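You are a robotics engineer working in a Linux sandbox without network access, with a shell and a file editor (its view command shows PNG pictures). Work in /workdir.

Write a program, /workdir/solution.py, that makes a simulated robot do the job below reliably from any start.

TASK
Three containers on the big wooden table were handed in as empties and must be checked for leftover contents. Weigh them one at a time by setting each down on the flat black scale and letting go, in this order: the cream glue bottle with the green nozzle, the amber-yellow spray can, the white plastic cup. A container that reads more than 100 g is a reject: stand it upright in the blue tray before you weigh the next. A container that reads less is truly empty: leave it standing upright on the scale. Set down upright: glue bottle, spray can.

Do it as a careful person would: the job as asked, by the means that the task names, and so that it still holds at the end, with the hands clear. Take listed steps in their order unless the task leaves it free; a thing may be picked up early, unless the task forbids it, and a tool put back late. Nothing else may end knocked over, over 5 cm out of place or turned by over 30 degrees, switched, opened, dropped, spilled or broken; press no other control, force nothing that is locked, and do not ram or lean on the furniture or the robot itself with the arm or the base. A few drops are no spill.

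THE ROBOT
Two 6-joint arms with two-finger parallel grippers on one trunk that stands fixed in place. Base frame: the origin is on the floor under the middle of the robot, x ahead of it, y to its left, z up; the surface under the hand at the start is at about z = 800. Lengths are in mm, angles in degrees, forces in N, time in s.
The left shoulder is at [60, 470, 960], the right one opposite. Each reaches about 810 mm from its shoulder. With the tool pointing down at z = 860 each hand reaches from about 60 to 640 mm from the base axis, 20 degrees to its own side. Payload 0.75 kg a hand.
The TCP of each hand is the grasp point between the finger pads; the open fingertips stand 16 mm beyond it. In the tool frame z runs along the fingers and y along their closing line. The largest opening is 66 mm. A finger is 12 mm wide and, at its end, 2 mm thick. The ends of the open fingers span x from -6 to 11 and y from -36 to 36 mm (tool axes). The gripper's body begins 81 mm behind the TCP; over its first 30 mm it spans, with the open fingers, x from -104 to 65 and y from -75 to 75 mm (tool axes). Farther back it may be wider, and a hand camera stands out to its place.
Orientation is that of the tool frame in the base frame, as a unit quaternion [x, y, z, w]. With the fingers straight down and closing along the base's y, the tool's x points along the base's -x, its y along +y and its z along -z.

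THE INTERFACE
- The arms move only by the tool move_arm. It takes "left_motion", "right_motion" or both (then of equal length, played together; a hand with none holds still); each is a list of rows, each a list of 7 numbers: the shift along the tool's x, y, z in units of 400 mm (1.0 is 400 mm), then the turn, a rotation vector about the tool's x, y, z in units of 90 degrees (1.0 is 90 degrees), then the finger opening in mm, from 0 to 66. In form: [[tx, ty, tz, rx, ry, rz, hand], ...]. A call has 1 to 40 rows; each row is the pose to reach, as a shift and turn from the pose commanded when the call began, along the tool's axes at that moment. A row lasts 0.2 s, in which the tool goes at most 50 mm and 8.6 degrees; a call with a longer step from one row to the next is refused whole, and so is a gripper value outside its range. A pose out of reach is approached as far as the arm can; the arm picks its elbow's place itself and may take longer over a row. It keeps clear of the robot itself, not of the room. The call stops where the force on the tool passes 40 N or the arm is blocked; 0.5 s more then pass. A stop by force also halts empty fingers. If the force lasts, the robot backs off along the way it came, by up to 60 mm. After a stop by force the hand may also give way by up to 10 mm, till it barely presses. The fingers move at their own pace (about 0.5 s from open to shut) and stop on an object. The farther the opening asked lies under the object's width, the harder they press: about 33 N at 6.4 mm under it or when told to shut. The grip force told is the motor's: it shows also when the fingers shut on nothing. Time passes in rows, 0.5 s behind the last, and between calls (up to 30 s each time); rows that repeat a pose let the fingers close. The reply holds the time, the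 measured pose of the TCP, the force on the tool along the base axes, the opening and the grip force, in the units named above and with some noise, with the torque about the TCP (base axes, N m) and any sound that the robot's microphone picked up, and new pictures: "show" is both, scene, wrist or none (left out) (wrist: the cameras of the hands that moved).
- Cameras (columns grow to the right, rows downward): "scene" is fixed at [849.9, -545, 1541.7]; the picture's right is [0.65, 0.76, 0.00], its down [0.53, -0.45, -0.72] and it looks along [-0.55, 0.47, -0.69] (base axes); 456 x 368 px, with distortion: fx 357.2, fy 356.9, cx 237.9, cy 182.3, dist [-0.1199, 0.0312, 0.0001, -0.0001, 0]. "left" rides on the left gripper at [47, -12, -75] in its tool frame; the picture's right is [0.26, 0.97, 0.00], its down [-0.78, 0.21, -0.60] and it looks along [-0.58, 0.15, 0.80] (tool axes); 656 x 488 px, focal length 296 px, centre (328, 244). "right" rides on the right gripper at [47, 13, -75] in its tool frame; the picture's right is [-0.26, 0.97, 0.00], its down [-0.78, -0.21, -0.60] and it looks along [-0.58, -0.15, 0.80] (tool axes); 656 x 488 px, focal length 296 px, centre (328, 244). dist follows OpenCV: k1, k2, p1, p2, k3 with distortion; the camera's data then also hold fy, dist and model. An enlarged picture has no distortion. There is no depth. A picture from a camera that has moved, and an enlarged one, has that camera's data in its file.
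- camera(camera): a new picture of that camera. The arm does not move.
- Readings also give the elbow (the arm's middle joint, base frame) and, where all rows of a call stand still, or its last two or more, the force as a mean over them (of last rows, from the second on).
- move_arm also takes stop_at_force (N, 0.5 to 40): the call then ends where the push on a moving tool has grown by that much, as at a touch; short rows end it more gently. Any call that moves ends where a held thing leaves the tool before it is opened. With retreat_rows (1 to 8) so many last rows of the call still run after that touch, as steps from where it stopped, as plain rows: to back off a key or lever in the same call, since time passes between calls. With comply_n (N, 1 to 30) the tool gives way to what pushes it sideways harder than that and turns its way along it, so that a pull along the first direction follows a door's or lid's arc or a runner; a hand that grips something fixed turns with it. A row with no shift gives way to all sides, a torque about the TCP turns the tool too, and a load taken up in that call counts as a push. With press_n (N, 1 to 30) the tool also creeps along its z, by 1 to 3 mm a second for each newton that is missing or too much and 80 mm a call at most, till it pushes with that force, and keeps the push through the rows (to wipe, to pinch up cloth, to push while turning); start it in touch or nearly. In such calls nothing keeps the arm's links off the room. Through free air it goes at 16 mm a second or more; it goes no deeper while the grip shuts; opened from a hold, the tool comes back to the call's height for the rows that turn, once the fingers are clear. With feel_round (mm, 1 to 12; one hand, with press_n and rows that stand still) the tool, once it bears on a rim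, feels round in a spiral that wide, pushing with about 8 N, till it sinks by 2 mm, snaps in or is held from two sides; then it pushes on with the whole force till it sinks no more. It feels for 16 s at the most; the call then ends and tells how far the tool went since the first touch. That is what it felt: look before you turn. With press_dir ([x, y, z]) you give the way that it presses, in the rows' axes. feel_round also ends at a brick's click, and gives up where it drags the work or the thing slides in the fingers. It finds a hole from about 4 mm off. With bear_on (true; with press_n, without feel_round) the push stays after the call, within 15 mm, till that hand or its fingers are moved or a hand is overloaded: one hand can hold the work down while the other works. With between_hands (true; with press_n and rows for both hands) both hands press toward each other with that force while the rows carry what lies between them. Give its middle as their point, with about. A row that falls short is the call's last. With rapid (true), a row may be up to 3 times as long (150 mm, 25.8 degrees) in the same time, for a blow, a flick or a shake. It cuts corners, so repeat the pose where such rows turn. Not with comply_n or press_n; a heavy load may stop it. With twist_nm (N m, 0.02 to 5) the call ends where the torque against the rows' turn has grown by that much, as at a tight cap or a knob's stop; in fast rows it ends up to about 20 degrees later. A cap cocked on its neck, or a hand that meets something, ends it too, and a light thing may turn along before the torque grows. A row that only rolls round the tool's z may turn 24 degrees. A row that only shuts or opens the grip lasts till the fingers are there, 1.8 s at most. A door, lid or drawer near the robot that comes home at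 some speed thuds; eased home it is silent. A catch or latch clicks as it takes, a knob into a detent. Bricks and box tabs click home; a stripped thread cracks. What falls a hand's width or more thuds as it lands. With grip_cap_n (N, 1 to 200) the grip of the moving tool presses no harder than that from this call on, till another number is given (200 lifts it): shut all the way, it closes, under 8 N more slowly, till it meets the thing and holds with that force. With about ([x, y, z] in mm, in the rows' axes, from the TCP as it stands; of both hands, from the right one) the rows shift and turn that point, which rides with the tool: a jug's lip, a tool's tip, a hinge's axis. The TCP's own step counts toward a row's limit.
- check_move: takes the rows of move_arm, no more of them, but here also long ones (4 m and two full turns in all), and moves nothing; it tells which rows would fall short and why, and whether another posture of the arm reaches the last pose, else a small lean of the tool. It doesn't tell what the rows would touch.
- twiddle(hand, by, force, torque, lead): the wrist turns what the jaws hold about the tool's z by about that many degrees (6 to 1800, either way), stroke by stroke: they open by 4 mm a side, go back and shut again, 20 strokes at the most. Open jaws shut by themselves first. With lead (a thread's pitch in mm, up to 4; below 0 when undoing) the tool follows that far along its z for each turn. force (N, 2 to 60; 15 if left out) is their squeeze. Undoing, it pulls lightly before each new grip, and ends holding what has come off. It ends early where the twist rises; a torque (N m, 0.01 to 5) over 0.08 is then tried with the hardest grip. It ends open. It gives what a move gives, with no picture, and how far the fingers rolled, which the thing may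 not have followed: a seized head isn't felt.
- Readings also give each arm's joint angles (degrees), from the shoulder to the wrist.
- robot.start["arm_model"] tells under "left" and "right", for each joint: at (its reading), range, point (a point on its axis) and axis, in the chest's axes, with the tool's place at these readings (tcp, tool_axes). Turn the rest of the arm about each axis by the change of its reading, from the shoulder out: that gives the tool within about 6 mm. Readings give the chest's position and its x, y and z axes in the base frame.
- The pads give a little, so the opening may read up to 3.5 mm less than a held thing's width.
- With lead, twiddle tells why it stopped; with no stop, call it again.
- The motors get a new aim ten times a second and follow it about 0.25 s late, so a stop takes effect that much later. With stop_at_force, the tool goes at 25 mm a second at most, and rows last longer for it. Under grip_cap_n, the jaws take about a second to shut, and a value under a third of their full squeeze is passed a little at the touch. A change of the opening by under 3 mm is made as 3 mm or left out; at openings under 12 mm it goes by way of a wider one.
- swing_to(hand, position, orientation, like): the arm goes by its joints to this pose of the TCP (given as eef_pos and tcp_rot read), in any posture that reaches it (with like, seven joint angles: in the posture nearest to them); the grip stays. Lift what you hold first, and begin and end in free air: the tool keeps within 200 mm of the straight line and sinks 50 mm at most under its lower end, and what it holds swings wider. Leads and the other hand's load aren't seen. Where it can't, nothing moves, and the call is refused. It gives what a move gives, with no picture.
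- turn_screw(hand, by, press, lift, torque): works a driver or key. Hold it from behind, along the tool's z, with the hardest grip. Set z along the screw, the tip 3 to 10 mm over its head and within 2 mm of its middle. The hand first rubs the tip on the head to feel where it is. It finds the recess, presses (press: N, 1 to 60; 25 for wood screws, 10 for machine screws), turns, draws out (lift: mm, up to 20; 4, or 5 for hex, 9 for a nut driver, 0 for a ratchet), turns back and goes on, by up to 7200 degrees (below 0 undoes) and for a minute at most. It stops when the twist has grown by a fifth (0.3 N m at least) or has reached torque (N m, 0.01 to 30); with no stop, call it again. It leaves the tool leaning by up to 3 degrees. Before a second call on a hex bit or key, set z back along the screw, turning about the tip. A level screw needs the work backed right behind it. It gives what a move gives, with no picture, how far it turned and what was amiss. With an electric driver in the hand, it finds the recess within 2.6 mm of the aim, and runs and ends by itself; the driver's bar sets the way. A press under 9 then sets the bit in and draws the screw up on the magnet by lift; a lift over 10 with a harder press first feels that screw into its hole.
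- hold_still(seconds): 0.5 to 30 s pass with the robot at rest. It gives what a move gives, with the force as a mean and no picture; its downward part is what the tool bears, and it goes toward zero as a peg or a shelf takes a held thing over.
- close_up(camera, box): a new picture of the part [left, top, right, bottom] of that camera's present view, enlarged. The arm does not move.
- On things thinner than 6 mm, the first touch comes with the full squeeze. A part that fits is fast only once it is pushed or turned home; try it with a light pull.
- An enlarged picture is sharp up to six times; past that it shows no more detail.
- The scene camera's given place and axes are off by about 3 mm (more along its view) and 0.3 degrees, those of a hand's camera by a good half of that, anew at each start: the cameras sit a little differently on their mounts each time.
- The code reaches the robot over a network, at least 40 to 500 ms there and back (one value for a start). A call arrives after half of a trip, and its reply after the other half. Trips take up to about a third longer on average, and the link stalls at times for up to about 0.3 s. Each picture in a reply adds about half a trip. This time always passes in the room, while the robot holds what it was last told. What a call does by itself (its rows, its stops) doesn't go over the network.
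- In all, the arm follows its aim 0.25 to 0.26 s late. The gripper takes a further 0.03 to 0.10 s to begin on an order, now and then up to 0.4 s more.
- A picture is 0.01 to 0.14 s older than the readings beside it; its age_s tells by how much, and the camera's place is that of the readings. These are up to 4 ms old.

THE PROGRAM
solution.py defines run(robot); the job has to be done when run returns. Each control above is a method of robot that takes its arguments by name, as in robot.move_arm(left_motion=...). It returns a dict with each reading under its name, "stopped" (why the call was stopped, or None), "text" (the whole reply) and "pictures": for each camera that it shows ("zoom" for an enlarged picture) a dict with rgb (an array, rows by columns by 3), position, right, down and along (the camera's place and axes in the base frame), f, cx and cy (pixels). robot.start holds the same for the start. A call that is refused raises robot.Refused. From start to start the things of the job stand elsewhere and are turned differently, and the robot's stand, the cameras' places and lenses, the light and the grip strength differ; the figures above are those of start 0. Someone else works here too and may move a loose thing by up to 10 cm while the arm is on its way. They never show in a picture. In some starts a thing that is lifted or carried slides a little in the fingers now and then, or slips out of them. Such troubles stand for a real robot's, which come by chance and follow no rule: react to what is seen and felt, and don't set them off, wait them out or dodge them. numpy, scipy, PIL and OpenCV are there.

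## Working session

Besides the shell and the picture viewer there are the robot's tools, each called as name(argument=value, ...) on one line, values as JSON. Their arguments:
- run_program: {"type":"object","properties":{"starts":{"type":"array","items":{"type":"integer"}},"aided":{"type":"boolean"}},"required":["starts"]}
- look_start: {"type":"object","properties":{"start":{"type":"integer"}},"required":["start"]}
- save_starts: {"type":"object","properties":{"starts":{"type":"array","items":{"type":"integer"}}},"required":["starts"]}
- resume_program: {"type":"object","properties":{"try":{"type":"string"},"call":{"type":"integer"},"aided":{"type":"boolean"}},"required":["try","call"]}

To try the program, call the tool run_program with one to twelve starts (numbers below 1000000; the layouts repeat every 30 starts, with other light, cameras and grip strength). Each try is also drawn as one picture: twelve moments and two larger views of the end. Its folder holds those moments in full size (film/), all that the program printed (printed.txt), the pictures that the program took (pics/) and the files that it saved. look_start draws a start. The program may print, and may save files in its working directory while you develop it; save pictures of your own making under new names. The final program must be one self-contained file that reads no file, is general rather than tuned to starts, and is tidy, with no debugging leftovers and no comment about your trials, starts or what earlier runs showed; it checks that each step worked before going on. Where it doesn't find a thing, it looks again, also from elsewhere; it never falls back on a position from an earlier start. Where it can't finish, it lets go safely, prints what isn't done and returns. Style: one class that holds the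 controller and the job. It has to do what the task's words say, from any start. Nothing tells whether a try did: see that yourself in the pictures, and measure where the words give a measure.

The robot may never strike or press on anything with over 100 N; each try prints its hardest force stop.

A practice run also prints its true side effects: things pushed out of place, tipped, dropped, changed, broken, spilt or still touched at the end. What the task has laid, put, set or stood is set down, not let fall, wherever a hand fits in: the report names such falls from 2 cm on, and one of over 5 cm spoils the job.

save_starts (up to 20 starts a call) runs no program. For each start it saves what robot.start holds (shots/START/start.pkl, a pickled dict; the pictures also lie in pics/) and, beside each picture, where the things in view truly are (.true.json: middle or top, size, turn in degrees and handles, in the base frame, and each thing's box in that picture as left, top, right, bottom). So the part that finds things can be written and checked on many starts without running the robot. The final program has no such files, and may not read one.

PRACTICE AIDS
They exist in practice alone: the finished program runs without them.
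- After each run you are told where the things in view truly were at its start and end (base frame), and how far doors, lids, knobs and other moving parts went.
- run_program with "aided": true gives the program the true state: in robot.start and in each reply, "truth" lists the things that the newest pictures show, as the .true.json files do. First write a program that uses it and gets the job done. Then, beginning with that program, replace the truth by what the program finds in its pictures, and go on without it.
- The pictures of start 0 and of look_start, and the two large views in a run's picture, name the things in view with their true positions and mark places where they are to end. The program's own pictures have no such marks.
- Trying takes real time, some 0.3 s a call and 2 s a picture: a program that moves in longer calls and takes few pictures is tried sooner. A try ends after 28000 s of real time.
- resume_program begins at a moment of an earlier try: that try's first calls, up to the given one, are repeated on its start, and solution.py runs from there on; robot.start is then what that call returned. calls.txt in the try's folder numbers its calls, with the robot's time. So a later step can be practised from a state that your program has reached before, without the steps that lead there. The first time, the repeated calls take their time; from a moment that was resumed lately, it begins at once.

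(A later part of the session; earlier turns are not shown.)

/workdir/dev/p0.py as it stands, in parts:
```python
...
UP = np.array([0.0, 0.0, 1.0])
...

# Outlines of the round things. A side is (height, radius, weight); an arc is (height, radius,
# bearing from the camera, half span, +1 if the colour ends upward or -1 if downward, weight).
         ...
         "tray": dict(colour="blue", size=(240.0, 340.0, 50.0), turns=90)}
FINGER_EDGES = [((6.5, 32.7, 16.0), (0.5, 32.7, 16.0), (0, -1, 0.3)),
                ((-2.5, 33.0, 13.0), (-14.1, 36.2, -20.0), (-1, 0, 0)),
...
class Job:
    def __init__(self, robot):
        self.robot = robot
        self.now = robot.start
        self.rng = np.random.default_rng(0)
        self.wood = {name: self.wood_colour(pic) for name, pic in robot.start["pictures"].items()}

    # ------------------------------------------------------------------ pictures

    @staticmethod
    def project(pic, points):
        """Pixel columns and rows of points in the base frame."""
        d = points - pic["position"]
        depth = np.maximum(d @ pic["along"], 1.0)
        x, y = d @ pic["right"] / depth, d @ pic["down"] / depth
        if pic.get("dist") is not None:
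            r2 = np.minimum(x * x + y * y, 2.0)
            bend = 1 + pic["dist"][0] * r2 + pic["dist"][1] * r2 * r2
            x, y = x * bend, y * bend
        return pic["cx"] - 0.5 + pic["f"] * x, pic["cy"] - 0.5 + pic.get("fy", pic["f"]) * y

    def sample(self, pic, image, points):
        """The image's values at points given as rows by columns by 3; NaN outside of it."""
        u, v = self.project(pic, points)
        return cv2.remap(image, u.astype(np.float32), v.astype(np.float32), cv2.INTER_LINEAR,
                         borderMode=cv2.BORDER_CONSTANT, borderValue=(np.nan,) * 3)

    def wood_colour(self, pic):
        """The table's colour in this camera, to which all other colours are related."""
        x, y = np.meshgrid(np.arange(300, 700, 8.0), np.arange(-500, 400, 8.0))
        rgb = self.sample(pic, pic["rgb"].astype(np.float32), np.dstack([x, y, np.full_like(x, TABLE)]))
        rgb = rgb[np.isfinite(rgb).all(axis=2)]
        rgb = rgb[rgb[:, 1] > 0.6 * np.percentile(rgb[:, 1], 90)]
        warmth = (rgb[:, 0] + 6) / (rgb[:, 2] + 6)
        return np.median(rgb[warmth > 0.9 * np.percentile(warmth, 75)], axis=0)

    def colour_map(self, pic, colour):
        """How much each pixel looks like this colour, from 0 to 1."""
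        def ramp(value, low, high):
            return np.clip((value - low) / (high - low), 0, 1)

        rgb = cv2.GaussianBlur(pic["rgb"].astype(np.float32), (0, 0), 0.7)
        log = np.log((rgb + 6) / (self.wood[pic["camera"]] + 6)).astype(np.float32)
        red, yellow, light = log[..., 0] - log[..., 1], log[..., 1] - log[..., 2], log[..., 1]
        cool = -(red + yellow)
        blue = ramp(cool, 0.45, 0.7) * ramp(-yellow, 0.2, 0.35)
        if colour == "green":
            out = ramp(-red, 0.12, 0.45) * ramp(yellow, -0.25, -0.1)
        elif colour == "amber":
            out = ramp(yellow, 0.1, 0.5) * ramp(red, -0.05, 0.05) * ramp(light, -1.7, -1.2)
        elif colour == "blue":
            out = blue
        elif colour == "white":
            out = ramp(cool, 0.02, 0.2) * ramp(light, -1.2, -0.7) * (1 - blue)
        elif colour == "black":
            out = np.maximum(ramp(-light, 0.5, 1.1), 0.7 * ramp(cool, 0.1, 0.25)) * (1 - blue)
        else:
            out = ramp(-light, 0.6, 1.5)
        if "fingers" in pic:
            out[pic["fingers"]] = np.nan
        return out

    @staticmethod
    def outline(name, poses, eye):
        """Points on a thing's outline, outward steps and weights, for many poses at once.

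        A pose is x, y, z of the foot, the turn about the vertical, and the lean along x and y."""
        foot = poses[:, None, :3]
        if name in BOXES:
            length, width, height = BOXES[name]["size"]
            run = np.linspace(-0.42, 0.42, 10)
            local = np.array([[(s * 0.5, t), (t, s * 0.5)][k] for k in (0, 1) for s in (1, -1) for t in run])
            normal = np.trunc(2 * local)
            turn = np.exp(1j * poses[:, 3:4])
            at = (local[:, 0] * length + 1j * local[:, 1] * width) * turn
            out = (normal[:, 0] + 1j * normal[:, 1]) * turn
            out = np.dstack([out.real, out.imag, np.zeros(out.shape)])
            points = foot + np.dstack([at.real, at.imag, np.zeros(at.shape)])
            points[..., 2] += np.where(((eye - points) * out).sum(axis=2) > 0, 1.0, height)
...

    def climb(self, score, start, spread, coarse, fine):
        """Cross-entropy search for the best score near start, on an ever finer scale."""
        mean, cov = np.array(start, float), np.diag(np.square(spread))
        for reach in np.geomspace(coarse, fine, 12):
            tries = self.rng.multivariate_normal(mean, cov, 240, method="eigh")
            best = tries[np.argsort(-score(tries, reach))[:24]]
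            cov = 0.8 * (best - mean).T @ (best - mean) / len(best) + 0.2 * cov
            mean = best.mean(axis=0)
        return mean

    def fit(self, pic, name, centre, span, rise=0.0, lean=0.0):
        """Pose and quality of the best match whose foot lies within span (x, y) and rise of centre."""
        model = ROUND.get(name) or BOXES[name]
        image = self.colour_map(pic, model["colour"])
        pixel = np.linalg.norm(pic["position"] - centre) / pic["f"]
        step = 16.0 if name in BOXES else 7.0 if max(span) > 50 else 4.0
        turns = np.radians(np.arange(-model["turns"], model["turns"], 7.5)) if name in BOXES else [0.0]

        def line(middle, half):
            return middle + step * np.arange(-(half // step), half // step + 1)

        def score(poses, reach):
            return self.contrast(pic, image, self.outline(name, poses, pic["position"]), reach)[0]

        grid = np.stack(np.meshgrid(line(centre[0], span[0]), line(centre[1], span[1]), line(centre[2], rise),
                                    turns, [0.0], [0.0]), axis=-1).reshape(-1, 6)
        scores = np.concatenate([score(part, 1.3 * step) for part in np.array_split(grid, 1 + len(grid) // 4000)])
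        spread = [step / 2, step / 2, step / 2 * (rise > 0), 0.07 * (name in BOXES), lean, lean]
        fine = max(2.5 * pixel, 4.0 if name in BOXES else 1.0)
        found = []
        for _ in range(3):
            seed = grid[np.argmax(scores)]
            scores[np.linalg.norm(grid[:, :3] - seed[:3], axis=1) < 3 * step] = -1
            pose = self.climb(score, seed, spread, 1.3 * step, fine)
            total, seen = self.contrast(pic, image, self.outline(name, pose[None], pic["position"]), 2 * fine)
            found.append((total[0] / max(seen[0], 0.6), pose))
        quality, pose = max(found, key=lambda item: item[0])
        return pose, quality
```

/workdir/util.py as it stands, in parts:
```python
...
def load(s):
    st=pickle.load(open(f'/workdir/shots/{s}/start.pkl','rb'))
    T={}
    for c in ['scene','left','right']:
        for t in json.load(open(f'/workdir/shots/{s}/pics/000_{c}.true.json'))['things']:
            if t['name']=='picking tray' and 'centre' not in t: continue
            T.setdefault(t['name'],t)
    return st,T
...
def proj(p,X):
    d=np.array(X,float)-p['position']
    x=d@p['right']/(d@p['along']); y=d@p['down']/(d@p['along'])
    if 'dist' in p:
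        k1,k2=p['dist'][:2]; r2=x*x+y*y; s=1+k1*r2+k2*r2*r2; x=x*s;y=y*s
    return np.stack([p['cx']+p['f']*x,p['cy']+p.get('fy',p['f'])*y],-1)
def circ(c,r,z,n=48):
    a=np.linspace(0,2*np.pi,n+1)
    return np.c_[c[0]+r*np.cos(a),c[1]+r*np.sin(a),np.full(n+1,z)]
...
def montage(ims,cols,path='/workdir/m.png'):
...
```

View /workdir/m.png

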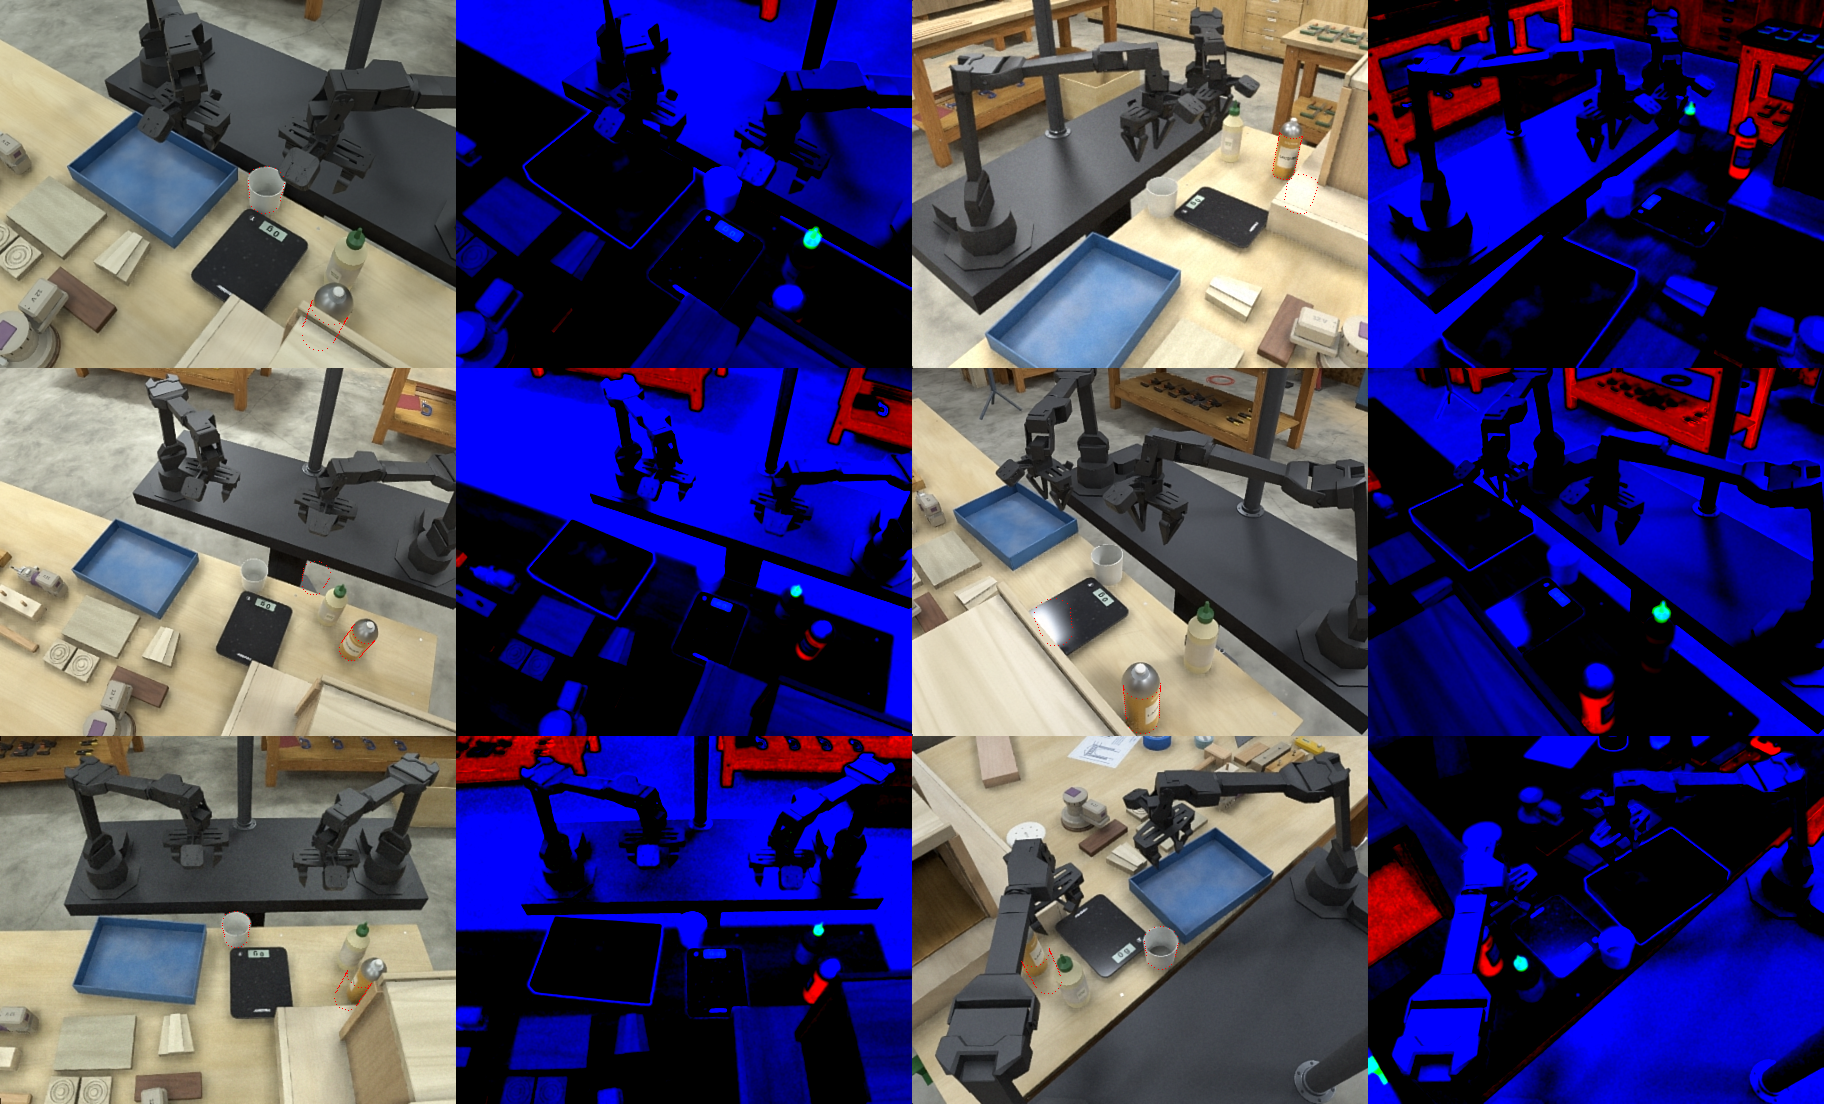

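```bash
cd /workdir; python3 - <<'E'
s=open('dev/p0.py').read()
a=s.index("# Outlines of the round"); b=s.index("FINGER_EDGES")
s=s[:a]+'''

def side(heights, radii, weight):
    """Both flanks of a round thing, as rows of height, radius, bearing, kind and weight."""
    return [(z, r, b, 0, weight) for z, r in np.broadcast(heights, radii) for b in (90, -90)]


def arc(height, radius, first, last, way, weight):
    """A level ring between two bearings from the camera; its colour ends upward (1) or downward (-1)."""
    return [(height, radius, s * b, way, weight) for b in range(first, last + 1, 8) for s in (1, -1)]


def dome(height, radius, weight):
    return [(height, radius, s * b, 2, weight) for b in range(25, 86, 10) for s in (1, -1)]


# The outline of each thing, in parts of one colour. A round thing leans about its "mark" height.
ROUND = {
    "bottle": dict(mark=168.0, parts={
        "green": side(range(162, 175, 3), 16.0, 1.0) + side((188, 193, 198, 203), (4.7, 4.2, 3.7, 3.2), 0.6)
        + arc(160, 16.0, 4, 60, -1, 0.8) + arc(175, 16.0, 112, 136, 1, 0.3)}),
    "can": dict(mark=130.0, parts={
        "amber": side(range(113, 144, 4), 32.6, 1.0) + side(range(8, 110, 8), 32.6, 0.5)
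        + arc(145, 32.6, 4, 68, 1, 1.5) + arc(3, 32.6, 4, 60, -1, 0.4),
        "grey": dome(146, 32.0, 1.0)}),
    "cup": dict(mark=80.0, parts={
        "white": side(range(12, 80, 11), np.linspace(36.3, 41.0, 7), 1.0) + arc(80, 41.2, 108, 176, 1, 0.7)
        + arc(0, 35.0, 4, 60, -1, 0.4),
        "ridge": arc(80, 40.4, 4, 84, -1, 1.0) + arc(80, 40.4, 100, 176, -1, 1.0)}),
}
BOXES = {"scale": dict(size=(220.0, 170.0, 18.0), turns=45, parts={"black": None}),
         "tray": dict(size=(240.0, 340.0, 50.0), turns=90, parts={"blue": None})}
'''+s[b:]
s=s.replace('''    def colour_map(self, pic, colour):
        """How much each pixel looks like this colour, from 0 to 1."""''','''    def colour_map(self, pic, colour, pixel=1.0):
        """How much each pixel looks like this colour, from 0 to 1; pixel is its size in mm."""''')
s=s.replace('''            out = ramp(cool, 0.02, 0.2) * ramp(light, -1.2, -0.7) * (1 - blue)
''','''            out = ramp(cool, 0.02, 0.2) * ramp(light, -1.0, -0.6) * (1 - blue)
        elif colour == "grey":
            out = ramp(cool, 0.02, 0.2) * ramp(light, -1.3, -0.9) * (1 - blue)
        elif colour == "ridge":
            size = 2 * int(max(2, 2.5 / pixel)) + 1
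            lift = cv2.morphologyEx(light, cv2.MORPH_TOPHAT, cv2.getStructuringElement(cv2.MORPH_ELLIPSE, (size, size)))
            out = ramp(lift, 0.015, 0.06 if pixel > 1.5 else 0.12) * ramp(light, -0.7, -0.4) * ramp(cool, 0.0, 0.1)
''')
a=s.index("    @staticmethod\n    def outline"); b=s.index("    def climb")
s=s[:a]+'''    @staticmethod
    def box_outline(size, poses, eye):
        """Points on a box's outline, the outward way at each, their weights and the room inside them."""
        run = np.linspace(-0.42, 0.42, 10)
        local = np.array([[(s, t), (t, s)][k] for k in (0, 1) for s in (0.5, -0.5) for t in run])
        turn = np.exp(1j * poses[:, 3:4])
        at, out = local * size[:2] @ [1, 1j] * turn, np.trunc(2 * local) @ [1, 1j] * turn
        at, out = (np.dstack([c.real, c.imag, np.zeros(c.shape)]) for c in (at, out))
        points = poses[:, None, :3] + at
        points[..., 2] += np.where(((eye - points) * out).sum(axis=2) > 0, 1.0, size[2])
        return points, out, np.ones(len(local)), np.full(len(local), 50.0)

    @staticmethod
    def round_outline(rows, mark, poses, eye):
        """The same for a round thing. A pose is the foot's x, y, z, a turn, and the lean along x and y."""
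        z, radius, bearing, kind, weight = np.array(rows, float).T
        bearing = np.radians(bearing)
        to_eye = eye - poses[:, :3]
        far = np.maximum(np.hypot(to_eye[:, :1], to_eye[:, 1:2]), radius + 1)
        angle = np.arctan2(to_eye[:, 1:2], to_eye[:, :1]) + bearing - np.sin(bearing) * np.arcsin(radius / far)
        out = np.dstack([np.cos(angle), np.sin(angle), np.zeros(angle.shape)])
        if kind[0] == 2:
            ray = unit(to_eye - z[0] * UP)[:, None]
            across = unit(np.cross(UP, ray))
            out = across * np.sin(bearing)[:, None] + np.cross(ray, across) * np.cos(bearing)[:, None]
        local = out * radius[:, None] + (z - mark)[:, None] * UP
        lean = poses[:, None, 4:6]
        points = poses[:, None, :3] + mark * UP + np.dstack([
            local[..., :2] + local[..., 2:] * lean, local[..., 2] - (local[..., :2] * lean).sum(axis=2)])
        across = unit(np.cross(np.cross(UP, out), points - eye))
        across *= (np.sign(across[..., 2]) * kind)[..., None]
        return points, np.where(np.abs(kind)[:, None] == 1, across, out), weight, radius

    def contrast(self, pic, image, outline, reach):
        """For each outline: how far the colour lies inside it and not outside, and the weight in view."""
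        points, out, weight, room = outline
        total, seen = 0, 0
        for step in (reach, reach / 3):
            inside = self.sample(pic, image, points - out * np.minimum(step, room)[:, None])
            gain = inside - self.sample(pic, image, points + out * step)
            total = total + np.nan_to_num(gain) @ weight / 2
            seen = seen + np.isfinite(gain) @ weight / 2
        return np.array([total, seen, np.full(len(points), weight.sum())])

    def match(self, pic, images, name, poses, reach):
        """Contrast, weight in view and whole weight of a thing's outline at each pose."""
        if name in BOXES:
            outline = self.box_outline(BOXES[name]["size"], poses, pic["position"])
            return sum(self.contrast(pic, image, outline, reach) for image in images.values())
        total = 0
        for colour, rows in ROUND[name]["parts"].items():
            points, out, weight, room = self.round_outline(rows, ROUND[name]["mark"], poses, pic["position"])
            image, step = images[colour], reach
            if colour == "ridge":
                pixel = np.linalg.norm(pic["position"] - poses[0, :3] - ROUND[name]["mark"] * UP) / pic["f"]
                size = 2 * int(0.35 * reach / pixel) + 1
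                image = cv2.GaussianBlur(cv2.dilate(image, np.ones((size, size))), (size, size), 0)
                room, step = 0 * room, 3 * max(reach, 3.0)
            total = total + self.contrast(pic, image, (points, out, weight, room), step)
        return total

'''+s[b:]
s=s.replace('''        image = self.colour_map(pic, model["colour"])
        pixel = np.linalg.norm(pic["position"] - centre) / pic["f"]
''','''        pixel = np.linalg.norm(pic["position"] - centre - model.get("mark", 0) * UP) / pic["f"]
        images = {colour: self.colour_map(pic, colour, pixel) for colour in model["parts"]}
''')
s=s.replace('''            return self.contrast(pic, image, self.outline(name, poses, pic["position"]), reach)[0]
''','''            return self.match(pic, images, name, poses, reach)[0]
''')
s=s.replace('''            total, seen = self.contrast(pic, image, self.outline(name, pose[None], pic["position"]), 2 * fine)
            found.append((total[0] / max(seen[0], 0.6), pose))
''','''            total, seen, whole = self.match(pic, images, name, pose[None], 2 * fine)[:, 0]
            found.append((total / max(seen, 0.6 * whole), pose))
''')
s=s.replace("for _ in range(3):\n            seed","for _ in range(4):\n            seed").replace("< 3 * step] = -1","< 3 * step] = -np.inf")
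s=s.replace('''def side(heights''','''def unit(vectors):
    return vectors / (np.linalg.norm(vectors, axis=-1, keepdims=True) + 1e-9)


def side(heights''')
open('dev/p0.py','w').write(s)
E
cat > dev/t1.py <<'E'
import sys,time,types; sys.path.insert(0,'/workdir'); sys.path.insert(0,'/workdir/dev')
from util import *
import p0 as S
N={'can':'lacquer spray can','cup':'mixing cup'}
o=''
for s in range(40):
    st,T=load(s); j=S.Job(types.SimpleNamespace(start=st)); p=dict(st['pictures']['scene'],camera='scene'); o+=f'{s:2d}'; t=time.time()
    for n,k in N.items():
        pose,q=j.fit(p,n,np.array([450,-50,800.]),(230,570))
        e=pose[:2]-T[k]['centre'][:2]
        # best false match: blank the thing out
        p2=dict(p); m=np.zeros(p['rgb'].shape[:2],np.uint8)
        X=np.vstack([circ(T[k]['centre'],48,z) for z in(800,T[k]['foot_top_z'][1]+10)])
        cv2.fillConvexPoly(m,cv2.convexHull(proj(p,X).astype(np.int32)),1); p2['fingers']=m>0
        o+=f' {n} {np.linalg.norm(e):3.0f} q{q:.2f}/{j.fit(p2,n,np.array([450,-50,800.]),(230,570))[1]:.2f}'
    o+='\n' if s%2 else '  |  '
print(o)
E
python3 dev/t1.py
cat > dev/t3.py <<'E'
import sys,time,types; sys.path.insert(0,'/workdir'); sys.path.insert(0,'/workdir/dev')
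from util import *
import p0 as S
np.set_printoptions(precision=0,suppress=True,linewidth=200)
N={'glue bottle':'bottle','lacquer spray can':'can','mixing cup':'cup','parts scale':'scale'}
ims=[]
for s in [1,4,8,9,19,27]:
    d=pickle.load(open(f'runs/005_start{s}/data.pkl','rb')); j=S.Job(types.SimpleNamespace(start=d['start'])); o=f'{s}'
    for x in d['D']:
        if x['tag'] not in N: continue
        n=N[x['tag']]; hand=x['cam']!='zoom'; p=dict(x['pic'],camera=x['cam'] if hand else 'scene'); c=np.r_[d['T'][x['tag']]['centre'][:2],800]
        pose,q=j.fit(p,n,c+[10,-10,0],(45,45),rise=25*hand,lean=.05*hand*(n!='bottle'))
        o+=f' {n[:3]}{pose[:3]-c}'+(f'{np.degrees(pose[4:])}' if hand and n!='bottle' else '')+f'{q:.2f}'
        if hand and n!='bottle' :
            im=p['rgb'].copy()
            for rows in S.ROUND[n]['parts'].values():
                for u,v in zip(*j.project(p,j.round_outline(rows,S.ROUND[n]['mark'],pose[None],p['position'])[0][0])): cv2.circle(im,(int(round(u)),int(round(v))),1,(255,0,0),-1)
            ims.append(im[:260,200:560])
    print(o)
montage(ims,5)
E
python3 dev/t3.py
```

```text
 0 can   9 q0.52/0.12 cup  10 q0.61/0.34  |   1 can 559 q0.15/0.15 cup   4 q0.67/0.25
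 2 can   7 q0.43/0.13 cup   7 q0.76/0.30  |   3 can   3 q0.34/0.12 cup   6 q0.78/0.32
 4 can   9 q0.53/0.14 cup   5 q0.55/0.23  |   5 can   5 q0.61/0.15 cup   7 q0.54/0.25
 6 can   6 q0.41/0.15 cup   9 q0.66/0.30  |   7 can   3 q0.52/0.11 cup   1 q0.68/0.23
 8 can   3 q0.46/0.14 cup   3 q0.67/0.32  |   9 can   8 q0.44/0.20 cup  10 q0.57/0.30
10 can   1 q0.50/0.12 cup   4 q0.67/0.31  |  11 can   4 q0.45/0.11 cup   1 q0.68/0.31
12 can   4 q0.46/0.12 cup   4 q0.75/0.28  |  13 can   3 q0.53/0.10 cup   7 q0.65/0.31
14 can   4 q0.50/0.14 cup   2 q0.57/0.29  |  15 can   5 q0.31/0.14 cup   3 q0.71/0.31
16 can   5 q0.48/0.15 cup   8 q0.73/0.30  |  17 can  20 q0.50/0.16 cup  12 q0.56/0.21
18 can   6 q0.39/0.19 cup   4 q0.69/0.29  |  19 can   6 q0.21/0.15 cup   6 q0.81/0.35
20 can   3 q0.45/0.12 cup   3 q0.66/0.29  |  21 can  10 q0.48/0.12 cup   6 q0.71/0.29
22 can   4 q0.28/0.13 cup   2 q0.67/0.33  |  23 can   5 q0.49/0.15 cup   8 q0.71/0.32
24 can   4 q0.33/0.13 cup   6 q0.69/0.27  |  25 can  30 q0.27/0.14 cup   6 q0.72/0.31
26 can   4 q0.63/0.17 cup   6 q0.72/0.24  |  27 can   9 q0.29/0.15 cup   8 q0.77/0.33
28 can   3 q0.49/0.13 cup   4 q0.60/0.29  |  29 can  11 q0.43/0.14 cup   6 q0.53/0.30
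30 can   3 q0.54/0.12 cup   3 q0.63/0.27  |  31 can   7 q0.44/0.12 cup   9 q0.71/0.26
32 can   2 q0.31/0.15 cup   4 q0.68/0.33  |  33 can   8 q0.49/0.11 cup   4 q0.77/0.36
34 can   3 q0.42/0.12 cup   4 q0.70/0.26  |  35 can   3 q0.51/0.16 cup   1 q0.71/0.30
36 can   4 q0.39/0.09 cup   9 q0.60/0.20  |  37 can   0 q0.49/0.11 cup   3 q0.69/0.25
38 can   9 q0.57/0.14 cup  12 q0.57/0.33  |  39 can  12 q0.49/0.14 cup  12 q0.57/0.37

1 bot[1. 0. 0.]0.78 can[ 3. -0.  0.]0.18 cup[ 3. -0.  0.]0.68 sca[3. 1. 0.]0.67 bot[ 10.  -3. -10.]0.94 bot[ 8. -3. -8.]0.92 bot[ 6. -3. -6.]0.84 can[  5.  -0. -12.][ 9. -5.]0.60 can[ 1. -1. -3.][ 1. -2.]0.60 cup[1. 0. 1.][-2.  0.]0.79 cup[-1.  1. -1.][-2. -0.]0.73 cup[-3.  1. -1.][-2. -0.]0.76
4 bot[2. 8. 0.]0.92 can[ 3. 10.  0.]0.64 cup[2. 5. 0.]0.73 sca[ 5.  4. -0.]0.77 bot[ 1. -9. -8.]0.92 bot[ 4. -2. -5.]0.93 bot[ 5.  1. -4.]0.91 can[ 2.  1. -3.][0. 1.]0.68 can[3. 7. 0.][0. 1.]0.70 cup[2. 5. 6.][ 0. -3.]0.77 cup[3. 4. 5.][ 0. -2.]0.79 cup[4. 2. 3.][ 0. -2.]0.69
8 bot[-3.  4.  0.]0.92 can[-1.  4.  0.]0.48 cup[-0.  1.  0.]0.79 sca[-0.  1. -0.]0.60 bot[ 12. -11.  -8.]0.80 bot[  5. -12.  -5.]0.76 bot[  3. -12.  -4.]0.72 can[ 5. -8. -1.][-5. -5.]0.62 can[ -0. -11.  -0.][-3. -6.]0.63 cup[ -5. -12.  -5.][2. 2.]0.93 cup[ -2. -10.  -4.][2. 2.]0.95 cup[-1. -9. -5.][2. 2.]0.82
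9 bot[-9.  1.  0.]0.87 can[-9.  1.  0.]0.52 cup[-10.  -0.   0.]0.77 sca[-8. -2. -0.]0.52 bot[  4.  18. -33.]0.95 bot[  7.  18. -27.]0.95 bot[  9.  17. -24.]0.94 can[ -8.  14. -30.][ 9. -1.]0.66 can[ -4.  16. -24.][ 7. -1.]0.67 cup[-2. -1.  3.][-5.  1.]0.78 cup[-5. -1.  2.][-5.  1.]0.72 cup[-8.  0.  1.][-6.  1.]0.68
19 bot[-4.  1.  0.]0.77 can[-5.  2.  0.]0.28 cup[-3.  2.  0.]0.81 sca[-8.  4.  0.]0.62 bot[ 13.  -1. -14.]0.95 bot[  9.  -2. -10.]0.94 bot[ 6. -2. -8.]0.82 can[ 4.  1. -9.][1. 0.]0.63 can[ 2. -1. -4.][1. 0.]0.65 cup[-4.  3. 11.][ 1. -3.]0.78 cup[-2.  1.  9.][ 1. -3.]0.65 cup[-2. -0.  8.][ 0. -2.]0.64
27 bot[ 5. -3.  0.]0.86 can[ 5. -3.  0.]0.38 cup[ 5. -3.  0.]0.83 sca[ 6. -1. -0.]0.55 bot[ 6. -8. -7.]0.90 bot[  5. -11.  -5.]0.86 bot[  5. -11.  -6.]0.84 can[ 0. -2. -0.][-1. -4.]0.65 can[ 1. -6.  3.][-2. -3.]0.70 cup[ 1.  2. -0.][-4.  1.]0.90 cup[-1.  2. -2.][-3.  1.]0.89 cup[-2.  3. -5.][-3.  1.]0.79
```

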